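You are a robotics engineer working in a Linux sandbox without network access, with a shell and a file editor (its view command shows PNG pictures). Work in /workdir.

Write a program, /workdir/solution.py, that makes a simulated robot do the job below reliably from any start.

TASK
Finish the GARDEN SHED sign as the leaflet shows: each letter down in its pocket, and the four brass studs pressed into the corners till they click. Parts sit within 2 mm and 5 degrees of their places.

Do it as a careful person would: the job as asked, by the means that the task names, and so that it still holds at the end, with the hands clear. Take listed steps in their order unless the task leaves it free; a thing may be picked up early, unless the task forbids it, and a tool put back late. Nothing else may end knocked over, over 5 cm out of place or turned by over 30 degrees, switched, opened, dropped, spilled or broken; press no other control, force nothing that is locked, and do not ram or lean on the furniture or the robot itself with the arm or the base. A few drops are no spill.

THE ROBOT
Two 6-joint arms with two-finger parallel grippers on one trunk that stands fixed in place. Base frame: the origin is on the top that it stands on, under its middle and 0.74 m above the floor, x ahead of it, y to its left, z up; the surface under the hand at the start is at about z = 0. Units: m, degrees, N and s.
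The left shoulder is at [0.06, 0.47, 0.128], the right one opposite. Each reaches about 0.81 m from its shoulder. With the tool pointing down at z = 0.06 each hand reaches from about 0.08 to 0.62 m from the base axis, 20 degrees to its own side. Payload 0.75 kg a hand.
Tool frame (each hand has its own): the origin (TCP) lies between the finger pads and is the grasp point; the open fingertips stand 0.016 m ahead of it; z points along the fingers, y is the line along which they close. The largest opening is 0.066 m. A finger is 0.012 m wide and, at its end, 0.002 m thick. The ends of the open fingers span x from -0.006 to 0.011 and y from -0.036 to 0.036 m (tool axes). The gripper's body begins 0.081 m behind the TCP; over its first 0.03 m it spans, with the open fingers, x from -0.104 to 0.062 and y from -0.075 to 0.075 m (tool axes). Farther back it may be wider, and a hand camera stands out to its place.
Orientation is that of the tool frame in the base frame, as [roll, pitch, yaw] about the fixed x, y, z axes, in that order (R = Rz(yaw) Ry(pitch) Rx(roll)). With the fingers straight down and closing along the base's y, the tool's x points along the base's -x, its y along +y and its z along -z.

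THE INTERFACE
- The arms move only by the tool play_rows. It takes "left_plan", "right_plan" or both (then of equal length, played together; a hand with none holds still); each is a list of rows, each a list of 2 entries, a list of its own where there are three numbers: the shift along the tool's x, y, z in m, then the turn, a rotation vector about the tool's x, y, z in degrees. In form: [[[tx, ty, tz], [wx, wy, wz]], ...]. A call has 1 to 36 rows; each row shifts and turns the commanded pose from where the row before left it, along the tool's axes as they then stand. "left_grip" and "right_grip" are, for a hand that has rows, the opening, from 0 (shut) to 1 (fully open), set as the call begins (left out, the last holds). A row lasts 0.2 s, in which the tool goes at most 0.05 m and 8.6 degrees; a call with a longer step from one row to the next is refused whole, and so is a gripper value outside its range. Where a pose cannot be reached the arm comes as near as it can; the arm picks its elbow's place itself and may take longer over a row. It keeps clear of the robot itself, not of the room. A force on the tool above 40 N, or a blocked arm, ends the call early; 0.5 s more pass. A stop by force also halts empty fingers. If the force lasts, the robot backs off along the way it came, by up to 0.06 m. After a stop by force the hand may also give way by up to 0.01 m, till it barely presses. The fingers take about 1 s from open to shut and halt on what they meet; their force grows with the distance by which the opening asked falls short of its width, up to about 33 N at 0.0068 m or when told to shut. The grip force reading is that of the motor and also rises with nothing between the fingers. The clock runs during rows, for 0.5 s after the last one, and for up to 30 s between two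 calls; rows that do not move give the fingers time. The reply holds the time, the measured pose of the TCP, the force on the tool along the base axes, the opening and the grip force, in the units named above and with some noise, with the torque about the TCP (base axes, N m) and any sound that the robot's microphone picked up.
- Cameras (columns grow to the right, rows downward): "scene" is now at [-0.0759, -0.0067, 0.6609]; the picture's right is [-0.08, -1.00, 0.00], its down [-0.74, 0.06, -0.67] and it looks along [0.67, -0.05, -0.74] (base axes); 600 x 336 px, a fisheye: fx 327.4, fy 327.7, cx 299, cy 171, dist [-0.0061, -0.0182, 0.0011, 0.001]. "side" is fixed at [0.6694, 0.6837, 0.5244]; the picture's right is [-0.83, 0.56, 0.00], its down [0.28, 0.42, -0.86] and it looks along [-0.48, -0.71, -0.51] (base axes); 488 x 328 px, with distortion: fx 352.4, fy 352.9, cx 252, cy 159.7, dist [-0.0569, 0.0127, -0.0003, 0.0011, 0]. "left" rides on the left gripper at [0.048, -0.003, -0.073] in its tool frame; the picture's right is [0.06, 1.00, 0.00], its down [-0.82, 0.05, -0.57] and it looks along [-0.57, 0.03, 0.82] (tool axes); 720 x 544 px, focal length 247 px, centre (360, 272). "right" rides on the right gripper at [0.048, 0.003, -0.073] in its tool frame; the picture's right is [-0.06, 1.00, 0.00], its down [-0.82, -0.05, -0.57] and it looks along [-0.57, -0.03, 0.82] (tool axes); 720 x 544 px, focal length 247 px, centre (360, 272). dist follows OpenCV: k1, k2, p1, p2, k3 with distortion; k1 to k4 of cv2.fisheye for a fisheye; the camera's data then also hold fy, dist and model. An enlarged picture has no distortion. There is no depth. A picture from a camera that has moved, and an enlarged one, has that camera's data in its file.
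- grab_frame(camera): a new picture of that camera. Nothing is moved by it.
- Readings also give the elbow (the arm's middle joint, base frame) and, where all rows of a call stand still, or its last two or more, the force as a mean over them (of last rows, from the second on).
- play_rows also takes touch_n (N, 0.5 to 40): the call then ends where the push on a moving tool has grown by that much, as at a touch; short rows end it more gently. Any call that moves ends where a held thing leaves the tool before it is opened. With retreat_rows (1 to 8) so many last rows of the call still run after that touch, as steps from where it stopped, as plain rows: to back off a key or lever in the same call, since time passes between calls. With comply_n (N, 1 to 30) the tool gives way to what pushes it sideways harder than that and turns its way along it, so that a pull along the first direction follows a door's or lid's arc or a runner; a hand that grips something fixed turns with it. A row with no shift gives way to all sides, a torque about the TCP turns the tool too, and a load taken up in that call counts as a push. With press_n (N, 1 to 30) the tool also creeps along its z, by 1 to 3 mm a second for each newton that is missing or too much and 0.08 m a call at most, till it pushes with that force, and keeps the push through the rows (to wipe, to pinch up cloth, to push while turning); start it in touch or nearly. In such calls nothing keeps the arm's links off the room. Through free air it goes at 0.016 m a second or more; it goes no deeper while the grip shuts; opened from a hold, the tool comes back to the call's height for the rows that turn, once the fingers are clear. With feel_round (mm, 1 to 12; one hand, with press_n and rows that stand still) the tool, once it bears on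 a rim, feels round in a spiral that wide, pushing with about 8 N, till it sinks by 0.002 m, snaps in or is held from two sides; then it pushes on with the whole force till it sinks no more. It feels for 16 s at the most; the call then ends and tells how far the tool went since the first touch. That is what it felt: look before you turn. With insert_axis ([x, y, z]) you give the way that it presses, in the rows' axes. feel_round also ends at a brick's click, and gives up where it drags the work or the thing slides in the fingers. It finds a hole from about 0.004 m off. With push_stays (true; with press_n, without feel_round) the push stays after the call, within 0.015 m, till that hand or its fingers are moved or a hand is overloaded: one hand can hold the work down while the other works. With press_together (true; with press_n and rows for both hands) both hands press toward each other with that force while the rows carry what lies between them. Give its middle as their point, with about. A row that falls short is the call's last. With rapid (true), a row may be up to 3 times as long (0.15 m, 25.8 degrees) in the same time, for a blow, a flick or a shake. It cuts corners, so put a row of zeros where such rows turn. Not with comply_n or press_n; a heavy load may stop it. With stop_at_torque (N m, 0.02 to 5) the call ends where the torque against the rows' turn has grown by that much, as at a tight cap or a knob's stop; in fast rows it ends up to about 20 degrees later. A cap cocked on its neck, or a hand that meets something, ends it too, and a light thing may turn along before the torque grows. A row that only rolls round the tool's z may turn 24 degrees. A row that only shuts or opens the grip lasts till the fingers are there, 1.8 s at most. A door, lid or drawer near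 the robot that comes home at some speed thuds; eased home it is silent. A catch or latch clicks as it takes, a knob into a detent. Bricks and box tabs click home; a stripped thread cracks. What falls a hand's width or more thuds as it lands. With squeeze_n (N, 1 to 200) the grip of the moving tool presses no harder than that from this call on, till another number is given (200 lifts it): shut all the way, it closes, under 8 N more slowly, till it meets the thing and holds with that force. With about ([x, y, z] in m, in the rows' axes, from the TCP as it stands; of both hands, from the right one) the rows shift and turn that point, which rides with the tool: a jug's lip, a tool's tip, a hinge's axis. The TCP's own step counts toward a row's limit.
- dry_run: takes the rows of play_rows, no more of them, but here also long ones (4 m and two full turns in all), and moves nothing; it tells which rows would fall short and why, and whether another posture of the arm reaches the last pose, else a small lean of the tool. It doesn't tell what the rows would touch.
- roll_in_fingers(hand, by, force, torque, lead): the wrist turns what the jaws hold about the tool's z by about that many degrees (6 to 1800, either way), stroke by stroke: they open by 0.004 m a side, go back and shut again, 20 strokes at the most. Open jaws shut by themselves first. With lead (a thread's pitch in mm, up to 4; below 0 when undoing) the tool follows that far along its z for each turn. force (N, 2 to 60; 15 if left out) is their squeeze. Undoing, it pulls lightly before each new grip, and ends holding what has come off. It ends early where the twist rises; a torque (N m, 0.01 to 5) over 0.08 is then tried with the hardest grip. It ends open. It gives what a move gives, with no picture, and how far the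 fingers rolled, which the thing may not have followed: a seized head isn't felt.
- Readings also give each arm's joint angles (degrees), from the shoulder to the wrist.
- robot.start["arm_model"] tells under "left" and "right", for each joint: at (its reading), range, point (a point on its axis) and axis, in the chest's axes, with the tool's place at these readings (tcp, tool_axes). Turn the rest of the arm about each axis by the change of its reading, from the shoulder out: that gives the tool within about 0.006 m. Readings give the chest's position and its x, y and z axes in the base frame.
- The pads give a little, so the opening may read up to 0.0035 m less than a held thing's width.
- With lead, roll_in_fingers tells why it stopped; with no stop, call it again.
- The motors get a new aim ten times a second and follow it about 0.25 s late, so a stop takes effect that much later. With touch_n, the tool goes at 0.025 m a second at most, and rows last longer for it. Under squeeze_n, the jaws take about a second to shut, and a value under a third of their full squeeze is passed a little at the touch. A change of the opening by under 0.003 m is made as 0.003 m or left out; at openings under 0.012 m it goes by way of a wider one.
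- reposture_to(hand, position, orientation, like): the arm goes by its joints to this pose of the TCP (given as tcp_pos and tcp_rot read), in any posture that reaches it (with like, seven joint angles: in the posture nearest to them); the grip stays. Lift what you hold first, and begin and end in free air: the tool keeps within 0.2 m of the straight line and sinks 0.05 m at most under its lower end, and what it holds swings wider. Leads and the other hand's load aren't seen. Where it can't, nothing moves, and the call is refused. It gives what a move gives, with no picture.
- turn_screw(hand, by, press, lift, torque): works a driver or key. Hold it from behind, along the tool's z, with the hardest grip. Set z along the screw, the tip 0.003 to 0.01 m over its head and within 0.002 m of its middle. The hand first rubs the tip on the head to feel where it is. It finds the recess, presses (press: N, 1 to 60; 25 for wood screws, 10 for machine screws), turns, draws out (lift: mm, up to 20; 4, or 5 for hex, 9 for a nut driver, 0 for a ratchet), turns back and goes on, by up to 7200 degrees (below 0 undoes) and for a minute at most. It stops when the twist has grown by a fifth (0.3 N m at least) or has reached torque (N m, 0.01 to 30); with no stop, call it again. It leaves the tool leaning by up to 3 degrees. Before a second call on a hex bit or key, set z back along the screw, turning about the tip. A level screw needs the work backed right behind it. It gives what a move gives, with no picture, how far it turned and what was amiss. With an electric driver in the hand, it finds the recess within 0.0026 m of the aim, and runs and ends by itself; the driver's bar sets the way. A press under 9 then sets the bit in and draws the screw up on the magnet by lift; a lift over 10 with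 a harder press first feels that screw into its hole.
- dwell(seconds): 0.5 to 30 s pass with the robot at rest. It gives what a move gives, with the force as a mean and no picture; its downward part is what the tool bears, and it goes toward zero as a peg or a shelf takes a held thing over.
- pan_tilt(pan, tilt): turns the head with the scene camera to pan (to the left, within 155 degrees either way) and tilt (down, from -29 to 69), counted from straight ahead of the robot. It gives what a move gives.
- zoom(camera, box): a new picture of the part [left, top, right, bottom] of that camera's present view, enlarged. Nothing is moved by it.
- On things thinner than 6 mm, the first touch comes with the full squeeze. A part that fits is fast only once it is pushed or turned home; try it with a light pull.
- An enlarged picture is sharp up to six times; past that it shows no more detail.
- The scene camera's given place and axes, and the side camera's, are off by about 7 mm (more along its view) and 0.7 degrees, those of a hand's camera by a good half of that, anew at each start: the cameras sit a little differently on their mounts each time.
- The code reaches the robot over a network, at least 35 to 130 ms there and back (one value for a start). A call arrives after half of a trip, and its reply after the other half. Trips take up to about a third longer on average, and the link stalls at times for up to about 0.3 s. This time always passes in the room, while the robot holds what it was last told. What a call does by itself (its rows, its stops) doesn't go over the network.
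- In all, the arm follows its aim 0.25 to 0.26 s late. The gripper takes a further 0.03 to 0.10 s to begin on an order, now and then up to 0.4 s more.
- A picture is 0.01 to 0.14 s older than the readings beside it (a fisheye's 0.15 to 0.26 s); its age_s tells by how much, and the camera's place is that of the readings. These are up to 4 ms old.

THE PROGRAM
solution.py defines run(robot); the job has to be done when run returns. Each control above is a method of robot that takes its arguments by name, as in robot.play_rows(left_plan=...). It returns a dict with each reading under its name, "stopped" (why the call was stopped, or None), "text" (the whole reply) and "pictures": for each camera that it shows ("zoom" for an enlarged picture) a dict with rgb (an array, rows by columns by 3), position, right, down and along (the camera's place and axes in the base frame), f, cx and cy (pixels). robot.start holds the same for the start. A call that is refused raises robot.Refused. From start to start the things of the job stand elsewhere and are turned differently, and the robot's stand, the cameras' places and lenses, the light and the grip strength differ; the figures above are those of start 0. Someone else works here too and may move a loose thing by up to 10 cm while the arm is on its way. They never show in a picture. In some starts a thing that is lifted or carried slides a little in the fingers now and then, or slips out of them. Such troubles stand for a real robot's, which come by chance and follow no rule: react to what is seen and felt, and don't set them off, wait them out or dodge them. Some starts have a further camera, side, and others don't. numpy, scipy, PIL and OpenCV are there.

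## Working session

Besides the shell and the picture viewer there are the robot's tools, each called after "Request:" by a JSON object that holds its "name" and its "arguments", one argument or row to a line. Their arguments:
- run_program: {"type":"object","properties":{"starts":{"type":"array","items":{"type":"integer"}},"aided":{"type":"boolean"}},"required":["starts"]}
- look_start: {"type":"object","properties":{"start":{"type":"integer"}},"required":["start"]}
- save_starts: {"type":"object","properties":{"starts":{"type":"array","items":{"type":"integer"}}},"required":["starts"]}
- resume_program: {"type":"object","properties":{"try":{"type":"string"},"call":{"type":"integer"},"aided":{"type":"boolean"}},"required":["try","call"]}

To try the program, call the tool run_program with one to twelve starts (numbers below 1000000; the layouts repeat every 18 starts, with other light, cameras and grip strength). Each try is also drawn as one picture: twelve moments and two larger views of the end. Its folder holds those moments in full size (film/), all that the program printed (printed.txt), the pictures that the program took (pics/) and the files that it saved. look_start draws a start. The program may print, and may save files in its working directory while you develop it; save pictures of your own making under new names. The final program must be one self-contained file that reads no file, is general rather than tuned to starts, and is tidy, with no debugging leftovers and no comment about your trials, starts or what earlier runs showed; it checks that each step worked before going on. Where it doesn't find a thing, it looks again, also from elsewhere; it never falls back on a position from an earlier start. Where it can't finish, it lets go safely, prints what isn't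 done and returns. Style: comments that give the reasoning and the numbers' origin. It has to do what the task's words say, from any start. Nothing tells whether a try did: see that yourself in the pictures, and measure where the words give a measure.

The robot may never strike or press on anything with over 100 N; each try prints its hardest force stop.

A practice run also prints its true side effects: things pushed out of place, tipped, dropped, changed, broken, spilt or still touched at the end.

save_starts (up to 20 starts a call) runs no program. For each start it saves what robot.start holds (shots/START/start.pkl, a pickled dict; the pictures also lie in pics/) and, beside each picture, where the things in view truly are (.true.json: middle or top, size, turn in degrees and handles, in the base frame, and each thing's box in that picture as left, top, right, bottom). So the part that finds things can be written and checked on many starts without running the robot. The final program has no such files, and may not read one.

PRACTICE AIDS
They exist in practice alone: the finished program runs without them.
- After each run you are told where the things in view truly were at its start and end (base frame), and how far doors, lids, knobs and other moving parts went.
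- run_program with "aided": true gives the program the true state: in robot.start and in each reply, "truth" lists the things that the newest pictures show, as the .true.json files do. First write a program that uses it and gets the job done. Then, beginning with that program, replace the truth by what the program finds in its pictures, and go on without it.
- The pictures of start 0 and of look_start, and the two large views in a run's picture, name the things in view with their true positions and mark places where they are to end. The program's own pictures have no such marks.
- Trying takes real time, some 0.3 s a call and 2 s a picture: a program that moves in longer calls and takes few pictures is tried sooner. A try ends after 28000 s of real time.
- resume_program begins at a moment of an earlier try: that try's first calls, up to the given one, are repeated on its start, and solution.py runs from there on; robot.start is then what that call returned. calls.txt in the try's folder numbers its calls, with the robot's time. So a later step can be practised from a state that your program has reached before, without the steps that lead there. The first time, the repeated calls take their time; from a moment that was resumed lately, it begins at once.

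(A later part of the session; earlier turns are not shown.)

View /workdir/v/a.png

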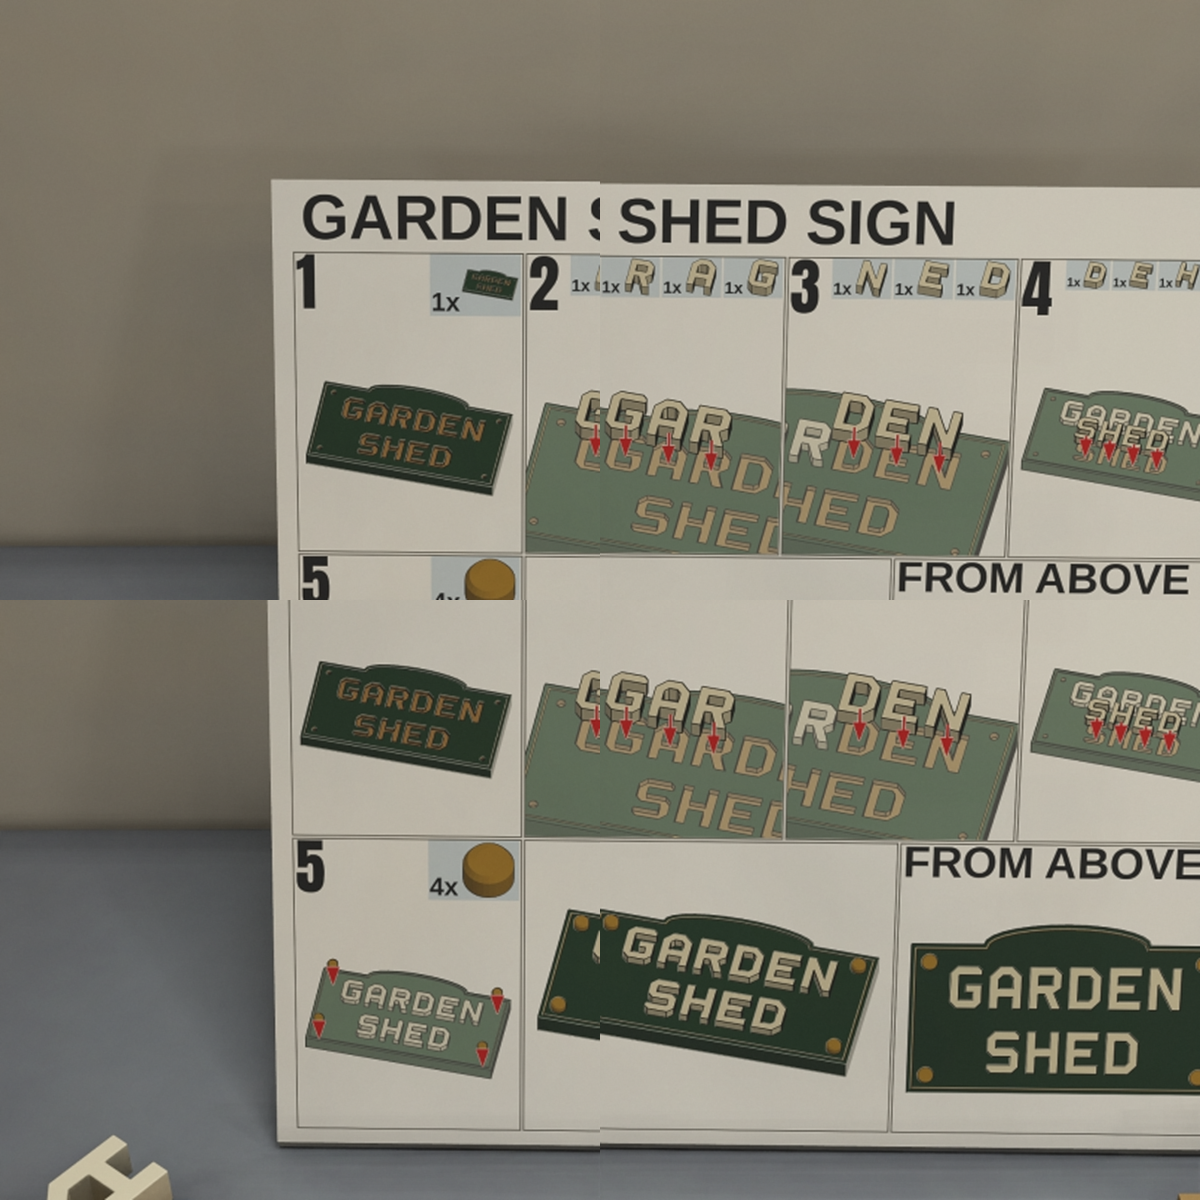

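View /workdir/v/b.png

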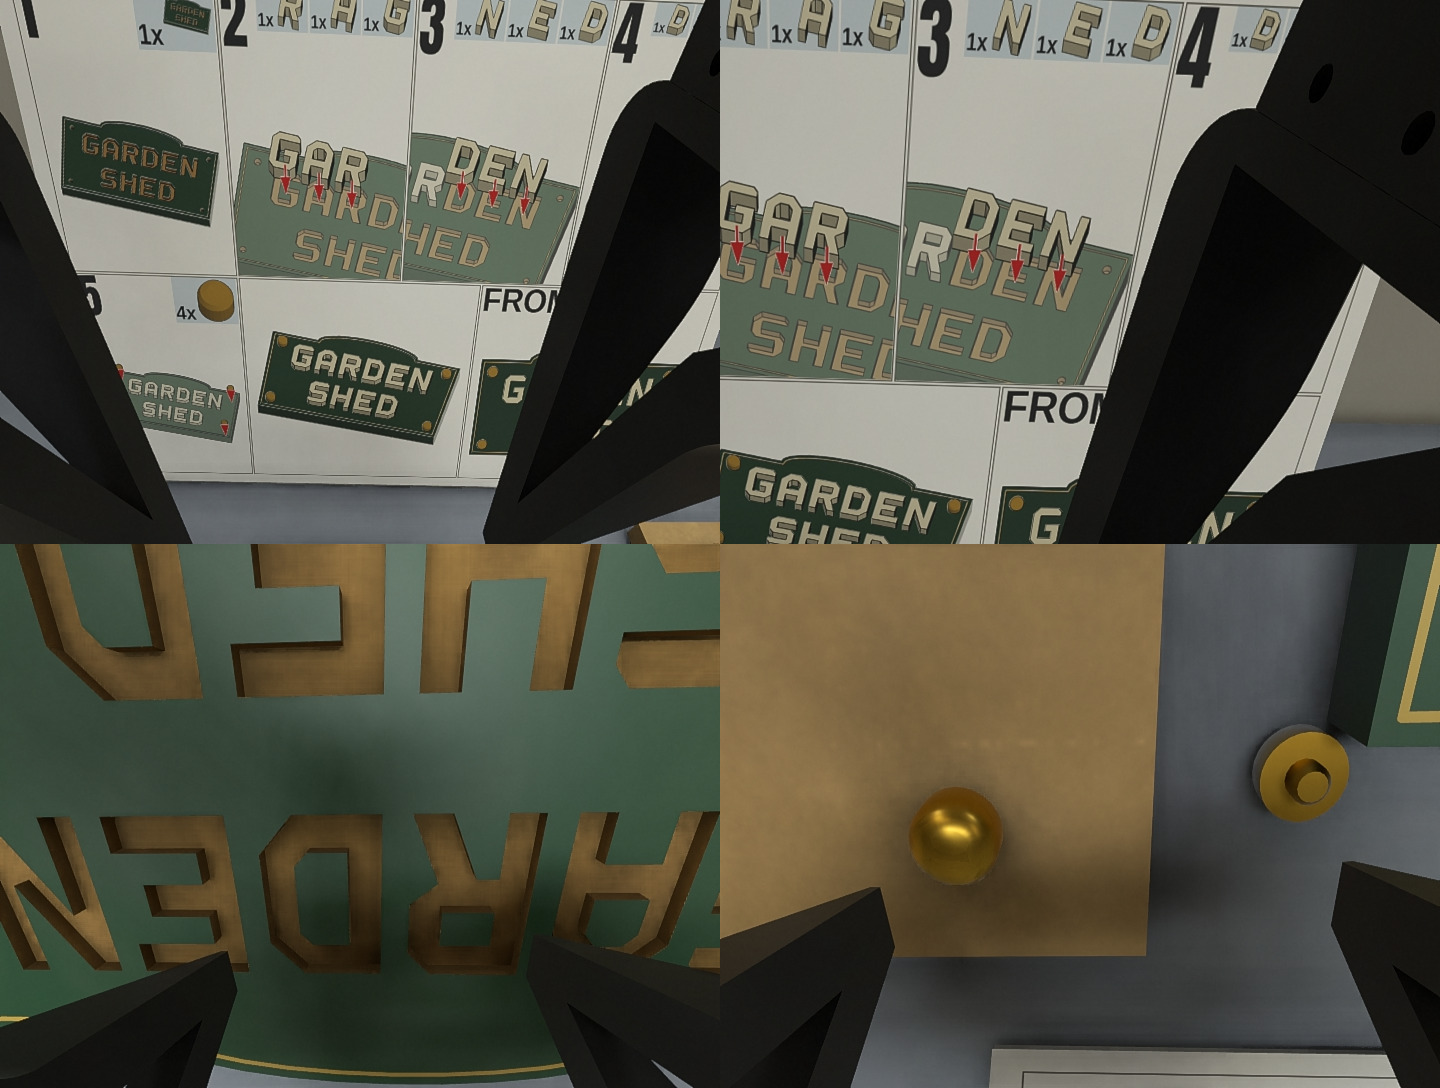

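```bash
cd /workdir; cat > tools/xlib.py <<'E'
import numpy as np, cv2, pickle, os, time
from scipy.spatial.transform import Rotation as Rot
np.set_printoptions(precision=4,suppress=True,linewidth=200)
D=np.diag([-1.,1,-1])
def Rz(a): return Rot.from_euler('z',a,degrees=True).as_matrix()
def Ry(a): return Rot.from_euler('y',a,degrees=True).as_matrix()
def Rx(a): return Rot.from_euler('x',a,degrees=True).as_matrix()
def pose(r,h):
    return np.array(r[h+'_tcp_pos']), Rot.from_euler('xyz',r[h+'_tcp_rot'],degrees=True).as_matrix()
def rows(p0,R0,p1,R1,step=0.03,ang=8):
    rv=Rot.from_matrix(R0.T@R1).as_rotvec()
    n=int(max(1,np.ceil(np.linalg.norm(p1-p0)/step),np.ceil(np.degrees(np.linalg.norm(rv))/ang)))
    out=[];R=R0
    for i in range(n):
        out.append([list(map(float,R.T@(p1-p0)/n)),list(map(float,np.degrees(rv/n)))])
        R=R@Rot.from_rotvec(rv/n).as_matrix()
    return out
class X:
    def __init__(s,robot):
        s.robot=robot; s.r=robot.start; s.log=[]
    def go(s,h,p,R=D,grip=None,**kw):
        p0,R0=pose(s.r,h)
        a={h+'_plan':rows(p0,R0,np.array(p,float),R)}
        if grip is not None: a[h+'_grip']=grip
        s.r=s.robot.play_rows(**a,**kw)
        for l in s.r['text'].split('\n'):
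            if 'reach' in l or 'stop' in l: print(l)
        return s.r
    def pic(s,cam,box=None,tag=''):
        r=s.robot.zoom(camera=cam,box=box) if box else s.robot.grab_frame(camera=cam)
        p=r['pictures']['zoom' if box else cam]
        s.log.append(dict(tag=tag,cam=cam,pic=p,truth=r.get('truth'),read={k:v for k,v in s.r.items() if k not in('pictures','truth')}))
        return p
    def save(s):
        pickle.dump(s.log,open('log.pkl','wb'))
E
cat tools/xlib.py > solution.py; cat >> solution.py <<'E'
def run(robot):
    print(os.getcwd())
    x=X(robot)
    t=time.time()
    x.go('left',[0.3,0.3,0.2])
    x.go('right',[0.33,-0.1,0.12])
    def show(tag):
        r=x.r;print(tag,r['time_s'],r['right_tcp_pos'],r['right_tcp_rot'],r['right_joint angles'],r['right_force'],round(time.time()-t,1))
    show('go')
    for i in range(4):
        x.r=robot.play_rows(right_plan=[[[0,0,0],[0,0,0]]]);show('zero')
    for ax in range(3):
        for sg in (1,-1):
            for i in range(10):
                v=[0,0,0];v[ax]=sg*0.001
                x.r=robot.play_rows(right_plan=[[v,[0,0,0]]]);show(f'ax{ax} {sg}')
    for sg in (1,-1):
        for i in range(8):
            x.r=robot.play_rows(right_plan=[[[0,0,0],[0,0,sg*0.5]]]);show(f'rz {sg}')
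    for sg in (1,-1):
        for i in range(8):
            x.r=robot.play_rows(right_plan=[[[0,0,0],[0,sg*0.5,0]]]);show(f'ry {sg}')
    print(robot.dry_run(right_plan=[[[0.3,0.1,0.05],[0,0,0]]]))
    # plaque views, camera looking about straight down
    for p,R in (([0.28,-0.13,0.12],Ry(25)@D),([0.3,-0.06,0.12],Rz(180)@Ry(25)@D),):
        pass
    for p,R in (([0.34,-0.13,0.12],D),([0.33,-0.13,0.10],Ry(20)@D),([0.33,-0.055,0.10],Ry(20)@D),([0.39,-0.08,0.11],Rz(60)@D),([0.39,-0.04,0.11],Rz(120)@D),([0.42,-0.08,0.11],Rz(180)@D)):
        x.go('right',p,R);show('view')
        x.pic('right',tag='full')
        x.pic('right',[180,0,540,272],tag='z2')
    x.save()
E
```

```text
(no output)
```

Request:
{"name": "run_program", "arguments": {
  "starts": [0]
}}

```text
start 0: the program ran to its end; ended at 93 s after 117 calls; force stops 0; side effects: none; picture: runs/003_start0/film.png
truly, at the start (base frame, m): shed plaque middle [0.39, -0.055, 0.014], turned -90.0 degrees; cut g letter middle [0.398, -0.289, 0.026], turned 163.0 degrees; cut a letter middle [0.503, 0.186, 0.026], turned 51.0 degrees; cut r letter middle [0.258, 0.298, 0.026], turned -117.0 degrees; cut d letter middle [0.265, -0.276, 0.026], turned 81.0 degrees; cut e letter middle [0.344, 0.26, 0.026], turned -112.0 degrees; cut n letter middle [0.24, 0.2, 0.018], turned 166.0 degrees; cut s letter middle [0.288, -0.352, 0.026], turned -121.0 degrees; cut h letter middle [0.518, -0.387, 0.023], turned 116.0 degrees; cut e letter middle [0.294, -0.431, 0.019], turned 164.0 degrees; cut d letter middle [0.382, 0.193, 0.026], turned -92.0 degrees; brass corner stud middle [0.455, 0.326, 0.009], turned -179.0 degrees; brass corner stud middle [0.425, 0.126, 0.009], turned 171.0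 degrees; brass corner stud middle [0.48, -0.3, 0.02], turned -90.0 degrees; brass corner stud middle [0.471, -0.229, 0.009], turned 28.0 degrees; letter board middle [0.38, 0.23, 0.009], turned -90.0 degrees
truly, at the end (base frame, m): shed plaque middle [0.39, -0.055, 0.014], turned -90.0 degrees; cut g letter middle [0.398, -0.289, 0.026], turned 163.0 degrees; cut a letter middle [0.503, 0.186, 0.026], turned 51.0 degrees; cut r letter middle [0.258, 0.298, 0.026], turned -117.0 degrees; cut d letter middle [0.265, -0.276, 0.026], turned 81.0 degrees; cut e letter middle [0.344, 0.26, 0.026], turned -112.0 degrees; cut n letter middle [0.24, 0.2, 0.018], turned 166.0 degrees; cut s letter middle [0.288, -0.352, 0.026], turned -121.0 degrees; cut h letter middle [0.518, -0.387, 0.023], turned 116.0 degrees; cut e letter middle [0.294, -0.431, 0.019], turned 164.0 degrees; cut d letter middle [0.382, 0.193, 0.026], turned -92.0 degrees; brass corner stud middle [0.455, 0.326, 0.009], turned -179.0 degrees; brass corner stud middle [0.425, 0.126, 0.009], turned 171.0 degrees; brass corner stud middle [0.48, -0.3, 0.02], turned -90.0 degrees; brass corner stud middle [0.471, -0.229, 0.009], turned 28.0 degrees; letter board middle [0.38, 0.23, 0.009], turned -90.0 degrees
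3] [-4.0, -4.9, -1.1] 54.7
ry 1 74.0 [0.3288, -0.1003, 0.1219] [179.7, -3.4, -180.0] [52.7, 22.5, 0.0, 79.3, 2.9, 80.0, 52.1] [-4.0, -6.3, -1.3] 55.5
ry 1 74.9 [0.3282, -0.1, 0.1227] [179.9, -3.7, -180.0] [52.7, 22.7, 0.0, 78.8, 3.1, 80.7, 52.1] [-4.9, -6.2, -1.2] 56.1
ry -1 75.7 [0.3285, -0.1002, 0.1227] [179.9, -3.7, -180.0] [52.7, 22.7, 0.0, 78.8, 3.1, 80.7, 52.1] [-4.0, -4.0, -0.8] 56.7
ry -1 76.5 [0.33, -0.0995, 0.1225] [179.8, -3.3, 180.0] [52.7, 22.7, 0.0, 78.8, 2.9, 80.3, 52.1] [1.5, 1.3, 2.0] 57.2
ry -1 77.3 [0.3311, -0.0997, 0.1206] [179.7, -3.0, -179.9] [52.7, 22.7, 0.0, 79.1, 2.6, 79.8, 52.1] [2.1, 3.1, 1.9] 57.8
ry -1 78.1 [0.3311, -0.099, 0.1193] [180.0, -2.2, -179.9] [53.1, 22.7, 0.0, 79.4, 1.9, 79.2, 52.5] [3.6, 3.2, 1.5] 58.3
ry -1 78.9 [0.3311, -0.099, 0.1192] [180.0, -2.2, -179.9] [53.1, 22.7, 0.0, 79.4, 1.8, 79.2, 52.5] [3.4, 3.9, 2.2] 58.9
ry -1 79.7 [0.3313, -0.0987, 0.1187] [-179.7, -1.7, -179.8] [53.3, 22.7, 0.0, 79.5, 1.2, 79.0, 52.9] [2.4, 3.7, 1.4] 59.7
ry -1 80.5 [0.3311, -0.0994, 0.1151] [-179.6, -1.4, -179.8] [53.4, 22.7, 0.0, 80.2, 0.9, 78.3, 53.0] [3.8, 5.4, 0.8] 60.3
ry -1 81.4 [0.3312, -0.0992, 0.115] [-179.4, -1.0, -179.8] [53.6, 22.7, 0.0, 80.2, 0.5, 78.2, 53.3] [3.3, 5.1, 2.8] 60.8
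{'stopped': None, 'text': "right hand would fall short: row 1 (row 1: the arm would meet the robot's body; short by 0.031 m and 0.0 degrees; no clear posture reaches the last pose from here; it does with the tool turned by [0.0, 30.0, 1.0] degrees about the base axes)", 'right hand would fall short': "row 1 (row 1: the arm would meet the robot's body; short by 0.031 m and 0.0 degrees; no clear posture reaches the last pose from here; it does with the tool turned by [0.0, 30.0, 1.0] degrees about the base axes)", 'pictures': {}}
view 82.5 [0.338, -0.1273, 0.1169] [-179.8, 0.1, 179.6] [51.0, 18.5, 0.0, 86.4, -0.2, 75.3, 51.4] [5.2, 6.2, 0.2] 61.7
view 83.9 [0.3298, -0.1343, 0.1118] [179.0, -18.5, -179.6] [45.0, 24.9, 0.0, 79.4, 13.7, 88.5, 42.8] [-5.3, -5.4, -2.0] 63.6
view 85.3 [0.3315, -0.0554, 0.1] [179.8, -20.3, -179.8] [50.5, 39.9, 0.0, 56.3, 15.8, 96.7, 50.4] [-4.7, -7.4, -1.3] 65.7
view 87.8 [0.3872, -0.0771, 0.0931] [179.2, -2.1, -120.2] [50.0, 35.5, 0.0, 63.1, 0.4, 83.7, -9.9] [6.2, 8.2, 1.0] 68.1
view 90.2 [0.3919, -0.0438, 0.1265] [-177.8, 0.6, -60.1] [52.2, 38.3, 0.0, 51.9, -0.4, 87.6, -67.7] [-6.4, -9.3, -3.9] 70.6
view 92.6 [0.4185, -0.0753, 0.1115] [179.9, 0.1, 0.1] [47.8, 38.6, 0.0, 54.1, 0.0, 87.4, -132.4] [1.4, 2.2, 2.1] 73.3
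```

```bash
cd /workdir; head -95 runs/003_start0/printed.txt | cut -c1-200; ls runs/003_start0
```

```text
/workdir/runs/003_start0
go 3.2 [0.3303, -0.0974, 0.1275] [179.6, 0.2, -179.9] [54.0, 21.3, 0.0, 80.0, 0.1, 78.3, 53.8] [1.2, 1.7, 2.2] 2.4
zero 4.0 [0.3304, -0.0971, 0.1267] [179.5, 0.3, -179.9] [54.0, 21.3, 0.0, 80.0, 0.1, 78.1, 53.8] [-0.1, 1.5, 2.2] 3.0
zero 4.8 [0.3304, -0.0971, 0.1267] [179.5, 0.3, -179.9] [54.0, 21.3, 0.0, 80.0, 0.1, 78.1, 53.8] [0.9, 2.1, 3.3] 3.6
zero 5.7 [0.3304, -0.0971, 0.1267] [179.5, 0.3, -179.9] [54.0, 21.3, 0.0, 80.0, 0.1, 78.1, 53.8] [0.9, 2.1, 2.8] 4.1
zero 6.5 [0.3304, -0.0971, 0.1267] [179.5, 0.3, -179.9] [54.0, 21.3, 0.0, 80.0, 0.1, 78.1, 53.8] [0.6, 1.3, 2.4] 5.0
ax0 1 7.3 [0.33, -0.0979, 0.1257] [179.7, 0.2, -179.9] [54.0, 21.3, 0.0, 80.3, 0.1, 78.0, 53.8] [1.1, 2.2, 3.0] 5.6
ax0 1 8.1 [0.3297, -0.0983, 0.1252] [179.7, 0.1, -179.9] [54.0, 21.3, 0.0, 80.4, 0.1, 78.0, 53.8] [2.3, 1.7, 2.0] 6.2
ax0 1 9.0 [0.3293, -0.0991, 0.1225] [179.8, 0.0, -179.9] [54.0, 21.3, 0.0, 80.9, 0.1, 77.6, 53.8] [2.1, 1.8, 2.4] 6.8
ax0 1 9.8 [0.328, -0.0996, 0.1205] [180.0, -0.1, -179.8] [54.1, 21.3, 0.0, 81.3, 0.1, 77.4, 53.8] [3.2, 2.4, 2.0] 7.4
ax0 1 10.6 [0.327, -0.1, 0.1191] [-179.9, -0.2, -179.8] [54.1, 21.3, 0.0, 81.6, 0.1, 77.3, 53.9] [3.1, 4.7, 2.0] 8.0
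ax0 1 11.4 [0.3258, -0.0995, 0.1182] [-179.8, -0.2, -179.8] [54.3, 21.3, 0.0, 81.7, 0.1, 77.2, 54.0] [3.7, 3.4, 1.6] 8.6
ax0 1 12.2 [0.3247, -0.1002, 0.1165] [-179.6, -0.4, -179.8] [54.4, 21.4, 0.0, 82.0, 0.1, 77.1, 54.1] [3.9, 4.4, 2.2] 9.4
ax0 1 13.0 [0.3246, -0.1002, 0.1164] [-179.6, -0.4, -179.8] [54.4, 21.4, 0.0, 82.1, 0.1, 77.1, 54.1] [3.4, 5.6, 1.3] 10.0
ax0 1 13.8 [0.3227, -0.1006, 0.1145] [-179.4, -0.5, -179.8] [54.5, 21.4, 0.0, 82.5, 0.1, 77.0, 54.3] [4.2, 5.5, 1.1] 10.6
ax0 1 14.7 [0.3217, -0.1005, 0.1139] [-179.3, -0.6, -179.8] [54.7, 21.4, 0.0, 82.5, 0.1, 77.0, 54.4] [4.0, 4.1, 0.6] 11.1
ax0 -1 15.5 [0.3217, -0.1005, 0.114] [-179.3, -0.6, -179.8] [54.7, 21.4, 0.0, 82.6, 0.1, 77.0, 54.4] [1.8, 2.6, -1.3] 11.7
ax0 -1 16.3 [0.3217, -0.1005, 0.1139] [-179.3, -0.6, -179.8] [54.7, 21.4, 0.0, 82.6, 0.1, 77.0, 54.4] [1.2, 2.4, -1.3] 12.2
ax0 -1 17.1 [0.3217, -0.1005, 0.1139] [-179.3, -0.6, -179.8] [54.7, 21.4, 0.0, 82.6, 0.1, 77.0, 54.4] [-0.5, 0.1, -1.4] 12.8
ax0 -1 17.9 [0.3217, -0.1005, 0.1139] [-179.3, -0.6, -179.8] [54.7, 21.3, 0.0, 82.6, 0.1, 77.0, 54.4] [-1.9, -1.9, -2.0] 13.6
ax0 -1 18.7 [0.3224, -0.1008, 0.114] [-179.4, -0.5, -179.9] [54.6, 21.3, 0.0, 82.5, 0.1, 77.0, 54.3] [-3.0, -2.6, -2.5] 14.2
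ax0 -1 19.5 [0.3235, -0.1008, 0.1148] [-179.5, -0.5, -179.8] [54.5, 21.3, 0.0, 82.4, 0.1, 77.0, 54.2] [-2.7, -2.8, -1.6] 14.8
ax0 -1 20.3 [0.3252, -0.1001, 0.1164] [-179.7, -0.3, -179.9] [54.3, 21.3, 0.0, 82.1, 0.1, 77.0, 54.1] [-2.5, -3.6, -2.9] 15.3
ax0 -1 21.1 [0.3263, -0.1009, 0.1164] [-179.8, -0.3, -179.9] [54.1, 21.3, 0.0, 82.1, 0.1, 77.0, 53.9] [-2.9, -4.2, -1.8] 15.9
ax0 -1 21.9 [0.328, -0.1002, 0.1183] [-180.0, -0.1, -179.9] [54.0, 21.3, 0.0, 81.7, 0.1, 77.1, 53.8] [-3.2, -4.2, -1.9] 16.5
ax0 -1 22.8 [0.3284, -0.1003, 0.1187] [-180.0, -0.1, -179.9] [54.0, 21.3, 0.0, 81.6, 0.1, 77.1, 53.8] [-4.0, -4.2, -2.3] 17.1
ax1 1 23.6 [0.3294, -0.0997, 0.1204] [179.8, 0.1, -179.9] [53.9, 21.3, 0.0, 81.3, 0.1, 77.2, 53.8] [-3.9, -4.4, -1.5] 17.9
ax1 1 24.4 [0.3299, -0.099, 0.1218] [179.7, 0.1, -179.9] [53.9, 21.3, 0.0, 81.1, 0.1, 77.3, 53.8] [-4.2, -6.2, -1.2] 18.5
ax1 1 25.2 [0.3306, -0.098, 0.1225] [179.6, 0.2, -179.9] [53.9, 21.4, 0.0, 80.8, 0.1, 77.3, 53.8] [-4.5, -6.3, -1.5] 19.0
ax1 1 26.0 [0.3307, -0.0975, 0.1232] [179.5, 0.2, -179.9] [54.0, 21.5, 0.0, 80.5, 0.1, 77.5, 53.8] [-3.6, -5.8, -2.0] 19.6
ax1 1 26.8 [0.3312, -0.0965, 0.1229] [179.5, 0.3, -179.9] [54.0, 21.7, 0.0, 80.3, 0.1, 77.5, 53.8] [-4.3, -6.1, -2.2] 20.2
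ax1 1 27.6 [0.3315, -0.0957, 0.1237] [179.5, 0.3, -179.8] [54.0, 21.8, 0.0, 80.0, 0.1, 77.7, 53.8] [-3.4, -5.3, -1.7] 20.8
ax1 1 28.4 [0.3306, -0.0948, 0.1235] [179.5, 0.2, -179.8] [54.2, 21.9, 0.0, 79.9, 0.1, 77.8, 53.9] [-5.4, -5.7, -2.5] 21.4
ax1 1 29.2 [0.3306, -0.0941, 0.1229] [179.5, 0.2, -179.8] [54.2, 22.0, 0.0, 79.7, 0.1, 77.8, 54.0] [-3.8, -7.3, -2.1] 22.2
ax1 1 30.1 [0.3305, -0.0931, 0.1228] [179.5, 0.2, -179.8] [54.3, 22.2, 0.0, 79.5, 0.1, 77.8, 54.0] [-4.0, -6.4, -1.7] 22.8
ax1 1 30.9 [0.3305, -0.0916, 0.1222] [179.6, 0.2, -179.8] [54.4, 22.5, 0.0, 79.2, 0.1, 77.9, 54.1] [-3.7, -6.3, -1.0] 23.4
ax1 -1 31.7 [0.3305, -0.0916, 0.1222] [179.6, 0.2, -179.8] [54.4, 22.5, 0.0, 79.2, 0.1, 77.9, 54.1] [-2.4, -2.7, -0.1] 23.9
ax1 -1 32.5 [0.3305, -0.0916, 0.1222] [179.6, 0.2, -179.8] [54.4, 22.5, 0.0, 79.2, 0.1, 77.9, 54.1] [-3.1, -4.7, -0.7] 24.5
ax1 -1 33.3 [0.3305, -0.0916, 0.1222] [179.6, 0.2, -179.8] [54.4, 22.5, 0.0, 79.2, 0.1, 77.9, 54.1] [-0.5, -2.0, -0.3] 25.1
ax1 -1 34.1 [0.3305, -0.0916, 0.1222] [179.6, 0.2, -179.8] [54.4, 22.5, 0.0, 79.2, 0.1, 77.9, 54.1] [0.1, 1.5, 0.7] 25.6
ax1 -1 34.9 [0.3303, -0.0924, 0.1211] [179.7, 0.1, -179.8] [54.4, 22.5, 0.0, 79.4, 0.1, 77.9, 54.1] [1.5, 2.9, 3.1] 26.4
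ax1 -1 35.8 [0.3295, -0.0936, 0.1199] [-180.0, -0.1, -179.8] [54.4, 22.5, 0.0, 79.6, 0.1, 77.9, 54.1] [2.2, 3.7, 2.1] 27.0
ax1 -1 36.6 [0.3299, -0.0948, 0.1189] [-179.9, -0.2, -179.9] [54.2, 22.5, 0.0, 79.8, 0.1, 77.9, 54.0] [2.5, 4.5, 1.7] 27.6
ax1 -1 37.4 [0.3294, -0.0959, 0.1169] [-179.7, -0.3, -179.9] [54.2, 22.5, 0.0, 80.2, 0.1, 77.7, 54.0] [3.6, 4.7, 1.1] 28.2
ax1 -1 38.2 [0.3297, -0.0972, 0.1154] [-179.6, -0.4, -179.9] [54.1, 22.5, 0.0, 80.5, 0.1, 77.6, 53.9] [3.3, 4.7, 1.2] 28.8
ax1 -1 39.0 [0.3294, -0.0977, 0.1147] [-179.5, -0.5, -179.9] [54.1, 22.5, 0.0, 80.6, 0.1, 77.6, 53.9] [3.2, 5.3, 0.9] 29.4
ax2 1 39.8 [0.3299, -0.0982, 0.1143] [-179.5, -0.5, -179.9] [54.0, 22.5, 0.0, 80.7, 0.1, 77.6, 53.8] [3.9, 5.6, 1.1] 29.9
ax2 1 40.6 [0.3301, -0.0983, 0.1135] [-179.5, -0.4, -179.9] [54.0, 22.5, 0.0, 80.8, 0.1, 77.3, 53.8] [4.2, 4.5, 1.5] 30.8
ax2 1 41.4 [0.3301, -0.0983, 0.113] [-179.6, -0.4, -179.9] [54.0, 22.5, 0.0, 80.9, 0.1, 77.2, 53.8] [3.2, 5.7, 2.7] 31.4
ax2 1 42.2 [0.33, -0.0983, 0.1122] [-179.6, -0.4, -179.9] [54.0, 22.5, 0.0, 81.1, 0.1, 77.0, 53.8] [4.1, 4.5, 1.4] 32.0
ax2 1 43.0 [0.3298, -0.0983, 0.1115] [-179.6, -0.4, -179.9] [54.0, 22.5, 0.0, 81.2, 0.1, 76.8, 53.8] [3.2, 4.8, 1.1] 32.5
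ax2 1 43.8 [0.3298, -0.0983, 0.111] [-179.6, -0.4, -179.9] [54.0, 22.5, 0.0, 81.4, 0.1, 76.7, 53.8] [2.8, 4.5, 2.0] 33.1
ax2 1 44.6 [0.3292, -0.0992, 0.1094] [-179.5, -0.4, -179.9] [54.0, 22.5, 0.0, 81.7, 0.1, 76.5, 53.8] [2.8, 4.2, 0.8] 33.7
ax2 1 45.5 [0.3298, -0.0988, 0.109] [-179.7, -0.3, -179.9] [53.9, 22.5, 0.0, 81.7, 0.1, 76.3, 53.7] [3.3, 5.2, 1.6] 34.2
ax2 1 46.3 [0.33, -0.0989, 0.1085] [-179.8, -0.3, -179.9] [53.9, 22.5, 0.0, 81.9, 0.1, 76.0, 53.7] [3.4, 4.6, 1.2] 35.0
ax2 1 47.1 [0.3301, -0.0987, 0.1082] [-179.8, -0.2, -179.9] [53.9, 22.5, 0.0, 81.9, 0.1, 75.9, 53.7] [3.5, 4.1, 0.7] 35.6
ax2 -1 47.9 [0.3301, -0.0987, 0.1082] [-179.8, -0.2, -179.9] [53.9, 22.5, 0.0, 81.9, 0.1, 75.9, 53.7] [0.7, 2.6, 0.5] 36.1
ax2 -1 48.7 [0.3301, -0.0988, 0.1082] [-179.8, -0.2, -179.9] [53.9, 22.5, 0.0, 81.9, 0.1, 75.9, 53.7] [1.6, 1.7, -0.2] 36.7
ax2 -1 49.5 [0.3301, -0.0988, 0.1082] [-179.8, -0.2, -179.9] [53.9, 22.5, 0.0, 81.9, 0.1, 75.9, 53.7] [0.9, 1.2, -0.9] 37.2
ax2 -1 50.4 [0.3298, -0.0992, 0.1082] [-179.7, -0.3, -179.9] [53.9, 22.5, 0.0, 81.9, 0.1, 76.1, 53.7] [-0.4, 0.5, -2.8] 37.8
ax2 -1 51.2 [0.3298, -0.0992, 0.1082] [-179.7, -0.3, -179.9] [53.9, 22.5, 0.0, 81.9, 0.1, 76.1, 53.7] [-1.1, -0.5, -1.1] 38.4
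ax2 -1 52.0 [0.3295, -0.1, 0.1081] [-179.4, -0.5, -179.9] [53.9, 22.5, 0.0, 81.9, 0.1, 76.4, 53.7] [-1.4, -2.1, -2.5] 39.2
ax2 -1 52.8 [0.3292, -0.1004, 0.1081] [-179.3, -0.6, -179.9] [53.9, 22.5, 0.0, 81.9, 0.1, 76.5, 53.7] [-1.2, -1.0, -3.1] 39.8
ax2 -1 53.6 [0.3291, -0.1005, 0.1081] [-179.3, -0.6, -179.9] [53.9, 22.5, 0.0, 81.9, 0.1, 76.6, 53.7] [-1.0, -0.5, -2.7] 40.4
ax2 -1 54.4 [0.3285, -0.1009, 0.1083] [-179.2, -0.7, -179.9] [53.9, 22.5, 0.0, 81.9, 0.1, 76.7, 53.7] [-1.2, 0.5, -2.6] 40.9
ax2 -1 55.2 [0.3285, -0.1009, 0.1087] [-179.1, -0.8, -179.9] [53.9, 22.5, 0.0, 81.8, 0.1, 76.9, 53.7] [-1.3, -1.5, -3.7] 41.5
rz 1 56.0 [0.3285, -0.1008, 0.1102] [-179.1, -0.9, 179.9] [53.9, 22.5, 0.0, 81.5, 0.2, 77.3, 53.9] [-0.9, -1.2, -2.8] 42.0
rz 1 56.8 [0.3287, -0.101, 0.1102] [-179.0, -0.8, 179.2] [53.9, 22.5, 0.0, 81.5, 0.1, 77.3, 54.7] [-0.9, -1.0, -2.0] 42.6
rz 1 57.6 [0.3286, -0.1009, 0.1104] [-179.0, -0.8, 179.0] [53.9, 22.5, 0.0, 81.5, 0.1, 77.3, 54.8] [-1.8, -1.8, -2.7] 43.4
rz 1 58.5 [0.3288, -0.101, 0.1104] [-179.0, -0.7, 178.1] [53.9, 22.5, 0.0, 81.5, 0.1, 77.4, 55.7] [0.7, 0.4, -1.3] 44.0
rz 1 59.3 [0.3286, -0.1009, 0.1106] [-179.0, -0.8, 178.0] [53.9, 22.5, 0.0, 81.4, 0.1, 77.4, 55.8] [-1.0, -1.8, -2.6] 44.5
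rz 1 60.1 [0.3288, -0.1011, 0.1107] [-178.9, -0.7, 177.1] [53.9, 22.5, 0.0, 81.4, 0.0, 77.4, 56.8] [0.2, 0.4, -0.5] 45.1
rz 1 60.9 [0.3286, -0.1011, 0.1108] [-178.9, -0.8, 176.9] [53.9, 22.5, 0.0, 81.4, 0.1, 77.4, 56.9] [-2.2, -2.5, -3.4] 45.7
rz 1 61.9 [0.3291, -0.1008, 0.1117] [-179.0, -0.6, 175.9] [53.9, 22.5, 0.0, 81.3, 0.0, 77.5, 57.9] [-0.8, -2.6, -1.4] 46.4
rz -1 62.7 [0.3287, -0.1005, 0.1117] [-179.0, -0.7, 176.4] [53.9, 22.5, 0.0, 81.3, 0.2, 77.5, 57.5] [-1.0, -1.1, -2.4] 47.1
rz -1 63.5 [0.3286, -0.1004, 0.1117] [-179.1, -0.8, 176.8] [53.9, 22.5, 0.0, 81.3, 0.2, 77.5, 57.0] [-1.1, -1.0, -2.5] 47.7
rz -1 64.3 [0.3289, -0.1006, 0.1117] [-179.0, -0.7, 176.9] [53.9, 22.5, 0.0, 81.2, 0.1, 77.5, 56.9] [1.0, 2.4, -0.3] 48.3
rz -1 65.2 [0.3287, -0.1005, 0.1117] [-179.1, -0.8, 177.9] [53.9, 22.5, 0.0, 81.3, 0.2, 77.5, 56.0] [-1.8, -1.2, -2.8] 48.9
rz -1 66.0 [0.3289, -0.1006, 0.1117] [-179.0, -0.7, 178.0] [53.9, 22.5, 0.0, 81.3, 0.1, 77.5, 55.8] [0.5, 0.9, -1.9] 49.4
rz -1 66.8 [0.3288, -0.1005, 0.1119] [-179.1, -0.8, 178.9] [53.9, 22.5, 0.0, 81.2, 0.1, 77.5, 54.9] [-1.2, -2.0, -2.9] 50.0
rz -1 67.6 [0.3287, -0.1004, 0.1121] [-179.1, -0.8, 179.4] [53.9, 22.5, 0.0, 81.2, 0.2, 77.6, 54.4] [-2.0, -1.8, -2.3] 50.6
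rz -1 68.4 [0.3289, -0.1005, 0.1121] [-179.1, -0.8, 179.7] [53.9, 22.5, 0.0, 81.2, 0.1, 77.6, 54.1] [0.5, -0.3, -1.3] 51.4
ry 1 69.2 [0.3288, -0.1004, 0.1121] [-179.1, -0.8, -179.9] [53.9, 22.5, 0.0, 81.2, 0.2, 77.6, 53.7] [-1.5, -1.5, -2.1] 51.9
ry 1 70.0 [0.3286, -0.1001, 0.1131] [-179.3, -1.2, -179.9] [53.8, 22.5, 0.0, 81.0, 0.6, 77.8, 53.5] [-2.7, -3.9, -3.4] 52.5
ry 1 70.8 [0.3283, -0.1006, 0.1148] [-179.4, -1.7, -180.0] [53.6, 22.5, 0.0, 80.6, 1.0, 78.4, 53.3] [-2.7, -2.8, -2.6] 53.1
ry 1 71.6 [0.3282, -0.1001, 0.1167] [-179.6, -2.1, -180.0] [53.4, 22.5, 0.0, 80.3, 1.5, 78.8, 53.1] [-2.2, -4.7, -2.7] 53.6
ry 1 72.4 [0.329, -0.1002, 0.1188] [180.0, -2.6, 180.0] [53.0, 22.5, 0.0, 79.9, 2.2, 79.2, 52.5] [-3.6, -5.2, -1.5] 54.2
ry 1 73.2 [0.329, -0.1001, 0.1213] [179.8, -3.0, -180.0] [52.9, 22.5, 0.0, 79.5, 2.6, 79.8, 52.3] [-4.0, -4.9, -1.1] 54.7
ry 1 74.0 [0.3288, -0.1003, 0.1219] [179.7, -3.4, -180.0] [52.7, 22.5, 0.0, 79.3, 2.9, 80.0, 52.1] [-4.0, -6.3, -1.3] 55.5
ry 1 74.9 [0.3282, -0.1, 0.1227] [179.9, -3.7, -180.0] [52.7, 22.7, 0.0, 78.8, 3.1, 80.7, 52.1] [-4.9, -6.2, -1.2] 56.1
ry -1 75.7 [0.3285, -0.1002, 0.1227] [179.9, -3.7, -180.0] [52.7, 22.7, 0.0, 78.8, 3.1, 80.7, 52.1] [-4.0, -4.0, -0.8] 56.7
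ry -1 76.5 [0.33, -0.0995, 0.1225] [179.8, -3.3, 180.0] [52.7, 22.7, 0.0, 78.8, 2.9, 80.3, 52.1] [1.5, 1.3, 2.0] 57.2
ry -1 77.3 [0.3311, -0.0997, 0.1206] [179.7, -3.0, -179.9] [52.7, 22.7, 0.0, 79.1, 2.6, 79.8, 52.1] [2.1, 3.1, 1.9] 57.8
ry -1 78.1 [0.3311, -0.099, 0.1193] [180.0, -2.2, -179.9] [53.1, 22.7, 0.0, 79.4, 1.9, 79.2, 52.5] [3.6, 3.2, 1.5] 58.3
ry -1 78.9 [0.3311, -0.099, 0.1192] [180.0, -2.2, -179.9] [53.1, 22.7, 0.0, 79.4, 1.8, 79.2, 52.5] [3.4, 3.9, 2.2] 58.9
calls.txt
film
film.png
log.pkl
pics
printed.txt
solution.py
```

```bash
cd /workdir; python3 -c "
import cv2,numpy as np,pickle
L=pickle.load(open('runs/003_start0/log.pkl','rb'))
a=[l['pic']['rgb'][:,:,::-1] for l in L if l['tag']=='full']
cv2.imwrite('v/a.png',np.vstack([np.hstack(a[:2]),np.hstack(a[2:4]),np.hstack(a[4:])]))
"
```

```text
(no output)
```

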